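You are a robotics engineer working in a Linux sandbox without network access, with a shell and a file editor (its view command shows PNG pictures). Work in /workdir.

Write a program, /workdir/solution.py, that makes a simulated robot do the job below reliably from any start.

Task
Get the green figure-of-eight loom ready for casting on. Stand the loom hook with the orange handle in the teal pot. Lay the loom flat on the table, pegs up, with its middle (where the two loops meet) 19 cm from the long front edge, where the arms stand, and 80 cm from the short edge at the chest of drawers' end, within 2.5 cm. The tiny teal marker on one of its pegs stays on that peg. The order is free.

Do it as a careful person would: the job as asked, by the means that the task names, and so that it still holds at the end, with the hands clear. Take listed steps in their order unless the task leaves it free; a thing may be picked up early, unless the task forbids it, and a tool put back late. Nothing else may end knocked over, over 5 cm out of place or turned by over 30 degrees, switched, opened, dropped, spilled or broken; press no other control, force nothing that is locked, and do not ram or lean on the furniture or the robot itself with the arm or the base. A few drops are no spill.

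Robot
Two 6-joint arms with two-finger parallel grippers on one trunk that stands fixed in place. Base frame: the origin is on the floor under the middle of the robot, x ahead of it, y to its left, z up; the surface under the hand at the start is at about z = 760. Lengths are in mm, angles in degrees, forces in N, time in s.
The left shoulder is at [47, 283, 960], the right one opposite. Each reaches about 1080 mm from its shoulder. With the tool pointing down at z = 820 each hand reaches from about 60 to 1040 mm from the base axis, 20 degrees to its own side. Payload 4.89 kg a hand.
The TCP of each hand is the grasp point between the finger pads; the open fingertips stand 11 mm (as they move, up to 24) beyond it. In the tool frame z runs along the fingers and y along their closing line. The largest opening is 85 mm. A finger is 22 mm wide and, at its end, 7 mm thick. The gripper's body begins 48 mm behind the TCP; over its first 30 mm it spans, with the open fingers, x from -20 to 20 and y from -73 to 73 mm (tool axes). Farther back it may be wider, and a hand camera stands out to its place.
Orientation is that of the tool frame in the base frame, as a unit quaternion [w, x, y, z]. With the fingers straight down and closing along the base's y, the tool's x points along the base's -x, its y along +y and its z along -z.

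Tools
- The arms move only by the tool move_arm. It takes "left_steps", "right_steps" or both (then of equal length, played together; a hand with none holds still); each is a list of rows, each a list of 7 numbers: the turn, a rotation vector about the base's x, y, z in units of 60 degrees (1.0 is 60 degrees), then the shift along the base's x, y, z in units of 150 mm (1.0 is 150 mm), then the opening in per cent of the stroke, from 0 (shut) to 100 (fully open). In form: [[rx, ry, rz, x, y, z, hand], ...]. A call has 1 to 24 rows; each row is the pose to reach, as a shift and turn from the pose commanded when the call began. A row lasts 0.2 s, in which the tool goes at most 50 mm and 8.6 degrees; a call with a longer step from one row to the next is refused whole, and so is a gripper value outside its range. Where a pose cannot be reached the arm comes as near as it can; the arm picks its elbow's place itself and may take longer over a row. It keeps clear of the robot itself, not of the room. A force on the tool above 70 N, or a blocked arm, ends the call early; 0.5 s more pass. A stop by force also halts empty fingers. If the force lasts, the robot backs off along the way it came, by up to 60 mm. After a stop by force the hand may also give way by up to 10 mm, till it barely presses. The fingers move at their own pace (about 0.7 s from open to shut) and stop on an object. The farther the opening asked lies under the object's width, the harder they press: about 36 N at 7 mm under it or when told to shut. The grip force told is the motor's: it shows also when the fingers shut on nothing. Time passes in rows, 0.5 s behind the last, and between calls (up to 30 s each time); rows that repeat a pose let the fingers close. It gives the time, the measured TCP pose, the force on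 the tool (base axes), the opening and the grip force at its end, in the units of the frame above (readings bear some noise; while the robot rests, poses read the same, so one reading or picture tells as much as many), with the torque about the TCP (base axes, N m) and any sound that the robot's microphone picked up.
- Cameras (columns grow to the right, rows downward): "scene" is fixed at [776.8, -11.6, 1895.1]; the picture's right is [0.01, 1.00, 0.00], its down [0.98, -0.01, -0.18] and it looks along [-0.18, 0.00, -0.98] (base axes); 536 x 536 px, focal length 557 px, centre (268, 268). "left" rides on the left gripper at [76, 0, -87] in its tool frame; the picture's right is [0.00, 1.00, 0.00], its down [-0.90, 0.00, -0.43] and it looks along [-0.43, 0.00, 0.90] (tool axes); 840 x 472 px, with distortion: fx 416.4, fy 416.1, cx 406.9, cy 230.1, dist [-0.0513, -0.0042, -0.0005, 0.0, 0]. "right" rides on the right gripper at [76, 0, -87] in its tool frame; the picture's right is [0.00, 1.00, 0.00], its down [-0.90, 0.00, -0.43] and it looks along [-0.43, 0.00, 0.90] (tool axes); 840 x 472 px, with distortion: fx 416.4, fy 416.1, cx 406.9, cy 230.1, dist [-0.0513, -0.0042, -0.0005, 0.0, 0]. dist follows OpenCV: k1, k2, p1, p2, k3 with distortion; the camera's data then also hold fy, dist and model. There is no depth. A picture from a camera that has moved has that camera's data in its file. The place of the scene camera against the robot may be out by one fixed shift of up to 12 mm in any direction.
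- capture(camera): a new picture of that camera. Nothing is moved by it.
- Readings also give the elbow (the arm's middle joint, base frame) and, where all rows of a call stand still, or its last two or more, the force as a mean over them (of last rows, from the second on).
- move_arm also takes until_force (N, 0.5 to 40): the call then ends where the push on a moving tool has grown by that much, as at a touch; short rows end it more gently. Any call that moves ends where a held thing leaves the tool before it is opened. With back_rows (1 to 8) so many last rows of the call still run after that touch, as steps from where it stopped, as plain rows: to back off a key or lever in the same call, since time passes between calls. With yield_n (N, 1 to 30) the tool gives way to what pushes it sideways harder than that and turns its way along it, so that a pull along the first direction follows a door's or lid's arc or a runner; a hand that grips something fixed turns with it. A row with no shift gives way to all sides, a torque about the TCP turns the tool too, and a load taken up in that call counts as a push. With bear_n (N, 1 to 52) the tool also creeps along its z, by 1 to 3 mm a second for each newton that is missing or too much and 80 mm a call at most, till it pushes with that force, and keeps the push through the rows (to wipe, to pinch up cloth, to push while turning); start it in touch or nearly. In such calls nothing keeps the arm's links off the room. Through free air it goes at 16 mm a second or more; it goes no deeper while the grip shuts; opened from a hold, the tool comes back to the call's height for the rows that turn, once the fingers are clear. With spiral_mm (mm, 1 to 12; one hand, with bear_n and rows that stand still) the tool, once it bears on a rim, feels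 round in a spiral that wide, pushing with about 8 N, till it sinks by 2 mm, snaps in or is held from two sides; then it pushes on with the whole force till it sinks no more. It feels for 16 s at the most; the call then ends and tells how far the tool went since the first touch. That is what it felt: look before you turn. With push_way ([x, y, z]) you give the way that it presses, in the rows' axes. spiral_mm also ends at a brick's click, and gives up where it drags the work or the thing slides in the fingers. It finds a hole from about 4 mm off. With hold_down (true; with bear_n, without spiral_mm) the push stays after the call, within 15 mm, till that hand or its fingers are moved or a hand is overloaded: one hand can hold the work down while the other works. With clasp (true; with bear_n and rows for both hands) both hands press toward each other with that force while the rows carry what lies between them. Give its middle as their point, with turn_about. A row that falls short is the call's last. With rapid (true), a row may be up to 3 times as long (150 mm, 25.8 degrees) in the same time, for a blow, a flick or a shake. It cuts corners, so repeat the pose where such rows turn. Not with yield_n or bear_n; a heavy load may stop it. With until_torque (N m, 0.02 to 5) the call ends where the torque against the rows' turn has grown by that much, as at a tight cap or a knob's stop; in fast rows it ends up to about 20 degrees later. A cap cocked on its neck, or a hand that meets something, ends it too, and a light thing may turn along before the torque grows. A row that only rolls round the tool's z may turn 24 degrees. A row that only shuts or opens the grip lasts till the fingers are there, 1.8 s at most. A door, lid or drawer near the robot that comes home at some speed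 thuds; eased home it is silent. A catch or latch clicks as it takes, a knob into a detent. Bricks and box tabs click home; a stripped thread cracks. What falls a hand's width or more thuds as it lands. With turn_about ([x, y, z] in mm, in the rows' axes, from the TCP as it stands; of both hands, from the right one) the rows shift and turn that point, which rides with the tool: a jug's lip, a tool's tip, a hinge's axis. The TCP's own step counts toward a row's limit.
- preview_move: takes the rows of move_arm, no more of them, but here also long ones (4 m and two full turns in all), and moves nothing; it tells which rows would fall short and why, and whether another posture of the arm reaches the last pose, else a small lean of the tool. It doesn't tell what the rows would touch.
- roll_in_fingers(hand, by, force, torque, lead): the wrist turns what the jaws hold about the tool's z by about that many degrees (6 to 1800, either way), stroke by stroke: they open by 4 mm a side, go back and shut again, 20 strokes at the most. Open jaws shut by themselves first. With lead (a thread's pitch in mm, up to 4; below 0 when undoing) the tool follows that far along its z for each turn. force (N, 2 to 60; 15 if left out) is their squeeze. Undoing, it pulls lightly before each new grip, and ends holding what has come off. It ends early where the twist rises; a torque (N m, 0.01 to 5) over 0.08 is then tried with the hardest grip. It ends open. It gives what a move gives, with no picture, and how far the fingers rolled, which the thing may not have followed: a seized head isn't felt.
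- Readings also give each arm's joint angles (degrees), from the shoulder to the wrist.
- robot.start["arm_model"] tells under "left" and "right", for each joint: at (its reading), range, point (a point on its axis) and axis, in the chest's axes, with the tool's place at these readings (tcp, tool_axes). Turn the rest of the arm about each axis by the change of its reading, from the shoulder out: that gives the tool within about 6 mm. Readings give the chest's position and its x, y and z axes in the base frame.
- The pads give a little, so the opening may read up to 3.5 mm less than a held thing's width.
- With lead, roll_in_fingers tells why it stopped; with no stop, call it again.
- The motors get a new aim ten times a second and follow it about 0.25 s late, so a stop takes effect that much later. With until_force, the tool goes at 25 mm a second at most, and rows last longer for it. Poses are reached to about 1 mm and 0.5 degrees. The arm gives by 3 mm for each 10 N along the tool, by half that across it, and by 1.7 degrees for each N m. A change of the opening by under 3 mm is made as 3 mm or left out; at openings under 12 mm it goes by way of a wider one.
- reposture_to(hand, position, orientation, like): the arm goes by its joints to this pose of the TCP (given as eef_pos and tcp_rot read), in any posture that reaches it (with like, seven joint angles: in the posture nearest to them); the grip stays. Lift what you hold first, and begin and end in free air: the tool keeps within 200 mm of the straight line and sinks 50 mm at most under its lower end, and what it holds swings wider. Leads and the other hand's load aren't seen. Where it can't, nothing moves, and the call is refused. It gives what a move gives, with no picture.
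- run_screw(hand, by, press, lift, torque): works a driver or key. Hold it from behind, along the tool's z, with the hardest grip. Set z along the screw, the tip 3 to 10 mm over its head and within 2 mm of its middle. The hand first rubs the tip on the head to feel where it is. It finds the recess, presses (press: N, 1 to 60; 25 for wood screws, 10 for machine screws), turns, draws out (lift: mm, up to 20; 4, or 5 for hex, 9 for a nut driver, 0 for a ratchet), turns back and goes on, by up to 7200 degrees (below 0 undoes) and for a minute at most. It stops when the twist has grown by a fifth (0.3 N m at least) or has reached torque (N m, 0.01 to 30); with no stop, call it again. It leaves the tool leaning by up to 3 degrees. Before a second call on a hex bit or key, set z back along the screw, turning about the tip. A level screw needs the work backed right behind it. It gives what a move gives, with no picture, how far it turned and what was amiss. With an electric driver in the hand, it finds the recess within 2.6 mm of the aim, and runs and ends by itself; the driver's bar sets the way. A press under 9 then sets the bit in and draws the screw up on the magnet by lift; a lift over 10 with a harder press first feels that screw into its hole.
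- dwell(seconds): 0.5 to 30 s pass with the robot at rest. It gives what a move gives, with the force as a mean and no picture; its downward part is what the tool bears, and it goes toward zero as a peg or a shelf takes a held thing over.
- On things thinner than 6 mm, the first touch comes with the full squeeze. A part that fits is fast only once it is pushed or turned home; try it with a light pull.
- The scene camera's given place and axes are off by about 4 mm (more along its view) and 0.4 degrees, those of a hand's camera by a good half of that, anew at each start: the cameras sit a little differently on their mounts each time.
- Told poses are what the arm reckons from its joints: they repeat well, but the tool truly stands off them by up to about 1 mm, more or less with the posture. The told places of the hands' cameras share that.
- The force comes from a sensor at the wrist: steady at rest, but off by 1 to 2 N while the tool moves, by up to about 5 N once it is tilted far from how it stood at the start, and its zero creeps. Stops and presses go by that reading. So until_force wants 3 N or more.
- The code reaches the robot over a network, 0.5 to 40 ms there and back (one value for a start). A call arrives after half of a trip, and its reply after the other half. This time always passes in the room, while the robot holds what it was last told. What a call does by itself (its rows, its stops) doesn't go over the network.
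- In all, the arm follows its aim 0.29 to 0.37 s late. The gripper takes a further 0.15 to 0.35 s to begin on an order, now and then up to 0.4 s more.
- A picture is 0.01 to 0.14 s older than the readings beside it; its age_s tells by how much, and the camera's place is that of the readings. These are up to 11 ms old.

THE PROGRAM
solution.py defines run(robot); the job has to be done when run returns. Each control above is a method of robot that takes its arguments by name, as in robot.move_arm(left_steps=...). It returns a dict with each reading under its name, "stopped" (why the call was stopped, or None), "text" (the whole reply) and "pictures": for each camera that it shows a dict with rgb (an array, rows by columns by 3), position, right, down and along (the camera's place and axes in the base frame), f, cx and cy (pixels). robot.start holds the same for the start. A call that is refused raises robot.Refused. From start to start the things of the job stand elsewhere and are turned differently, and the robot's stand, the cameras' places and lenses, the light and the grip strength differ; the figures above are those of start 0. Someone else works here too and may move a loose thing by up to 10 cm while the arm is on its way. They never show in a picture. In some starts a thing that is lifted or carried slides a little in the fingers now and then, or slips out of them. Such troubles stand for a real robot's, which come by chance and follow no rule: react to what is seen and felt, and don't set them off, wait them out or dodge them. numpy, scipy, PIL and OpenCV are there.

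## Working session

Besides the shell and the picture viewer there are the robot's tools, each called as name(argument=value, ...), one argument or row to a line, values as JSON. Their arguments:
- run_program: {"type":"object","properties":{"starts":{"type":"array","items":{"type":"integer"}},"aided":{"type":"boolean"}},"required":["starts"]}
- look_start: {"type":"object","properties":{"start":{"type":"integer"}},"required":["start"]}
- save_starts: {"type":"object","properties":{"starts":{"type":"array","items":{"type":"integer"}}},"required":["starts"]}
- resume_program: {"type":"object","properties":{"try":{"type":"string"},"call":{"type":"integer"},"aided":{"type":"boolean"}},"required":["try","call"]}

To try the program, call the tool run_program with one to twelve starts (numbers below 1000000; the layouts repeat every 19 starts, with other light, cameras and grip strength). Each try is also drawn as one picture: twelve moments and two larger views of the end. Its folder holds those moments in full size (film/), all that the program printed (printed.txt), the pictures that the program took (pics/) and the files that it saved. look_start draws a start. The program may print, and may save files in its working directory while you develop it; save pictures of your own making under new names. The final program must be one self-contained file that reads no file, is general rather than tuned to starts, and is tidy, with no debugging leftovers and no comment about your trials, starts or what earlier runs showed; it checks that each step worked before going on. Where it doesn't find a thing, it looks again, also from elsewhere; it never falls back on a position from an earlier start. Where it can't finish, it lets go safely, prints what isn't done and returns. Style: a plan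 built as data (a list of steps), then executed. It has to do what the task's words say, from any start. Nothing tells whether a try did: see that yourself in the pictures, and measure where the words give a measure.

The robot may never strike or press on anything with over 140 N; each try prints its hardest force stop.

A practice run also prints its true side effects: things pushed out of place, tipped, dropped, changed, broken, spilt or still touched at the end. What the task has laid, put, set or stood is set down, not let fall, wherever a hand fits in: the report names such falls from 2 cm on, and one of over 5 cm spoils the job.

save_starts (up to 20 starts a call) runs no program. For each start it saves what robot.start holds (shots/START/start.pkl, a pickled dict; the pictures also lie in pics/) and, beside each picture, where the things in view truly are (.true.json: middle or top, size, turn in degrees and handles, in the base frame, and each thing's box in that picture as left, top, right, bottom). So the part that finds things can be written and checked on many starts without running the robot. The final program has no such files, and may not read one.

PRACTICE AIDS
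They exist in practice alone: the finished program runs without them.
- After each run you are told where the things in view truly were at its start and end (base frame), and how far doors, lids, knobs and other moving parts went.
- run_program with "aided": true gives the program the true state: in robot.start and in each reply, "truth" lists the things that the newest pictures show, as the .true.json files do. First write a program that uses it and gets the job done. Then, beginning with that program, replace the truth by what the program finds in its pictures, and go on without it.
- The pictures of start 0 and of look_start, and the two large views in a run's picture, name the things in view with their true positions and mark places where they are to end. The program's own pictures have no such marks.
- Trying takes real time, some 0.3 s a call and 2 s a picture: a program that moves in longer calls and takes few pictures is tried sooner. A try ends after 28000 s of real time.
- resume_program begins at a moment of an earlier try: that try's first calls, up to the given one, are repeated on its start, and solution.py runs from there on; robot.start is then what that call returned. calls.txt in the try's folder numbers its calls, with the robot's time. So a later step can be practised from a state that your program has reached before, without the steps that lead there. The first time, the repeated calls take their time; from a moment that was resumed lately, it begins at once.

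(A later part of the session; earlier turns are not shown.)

View /workdir/runs/028_start2020/film.png

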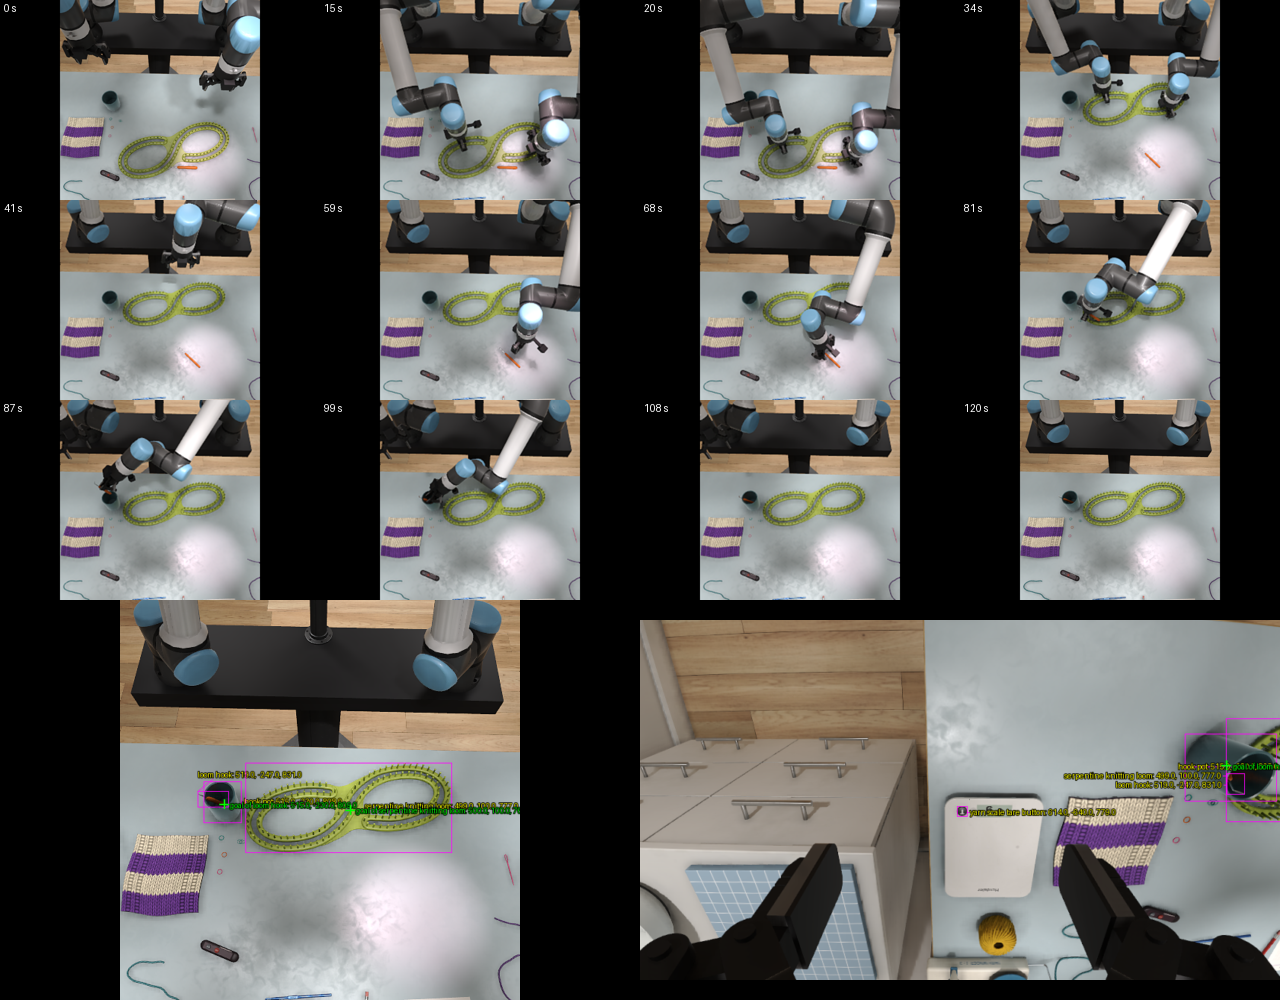

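View /workdir/pics/a.png

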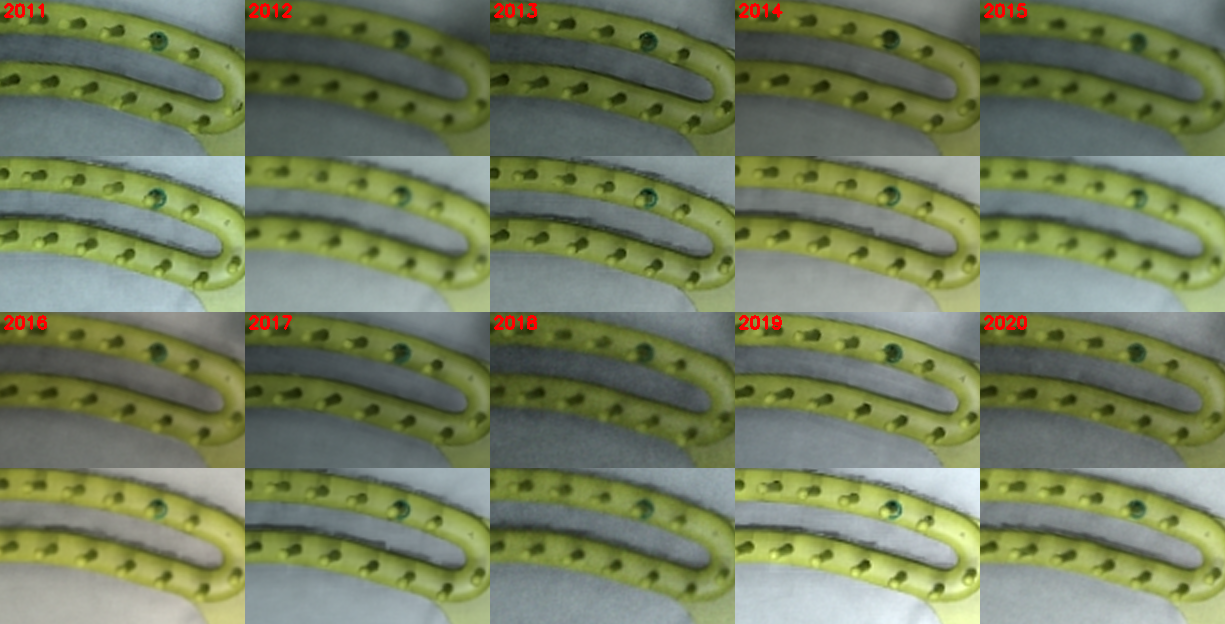

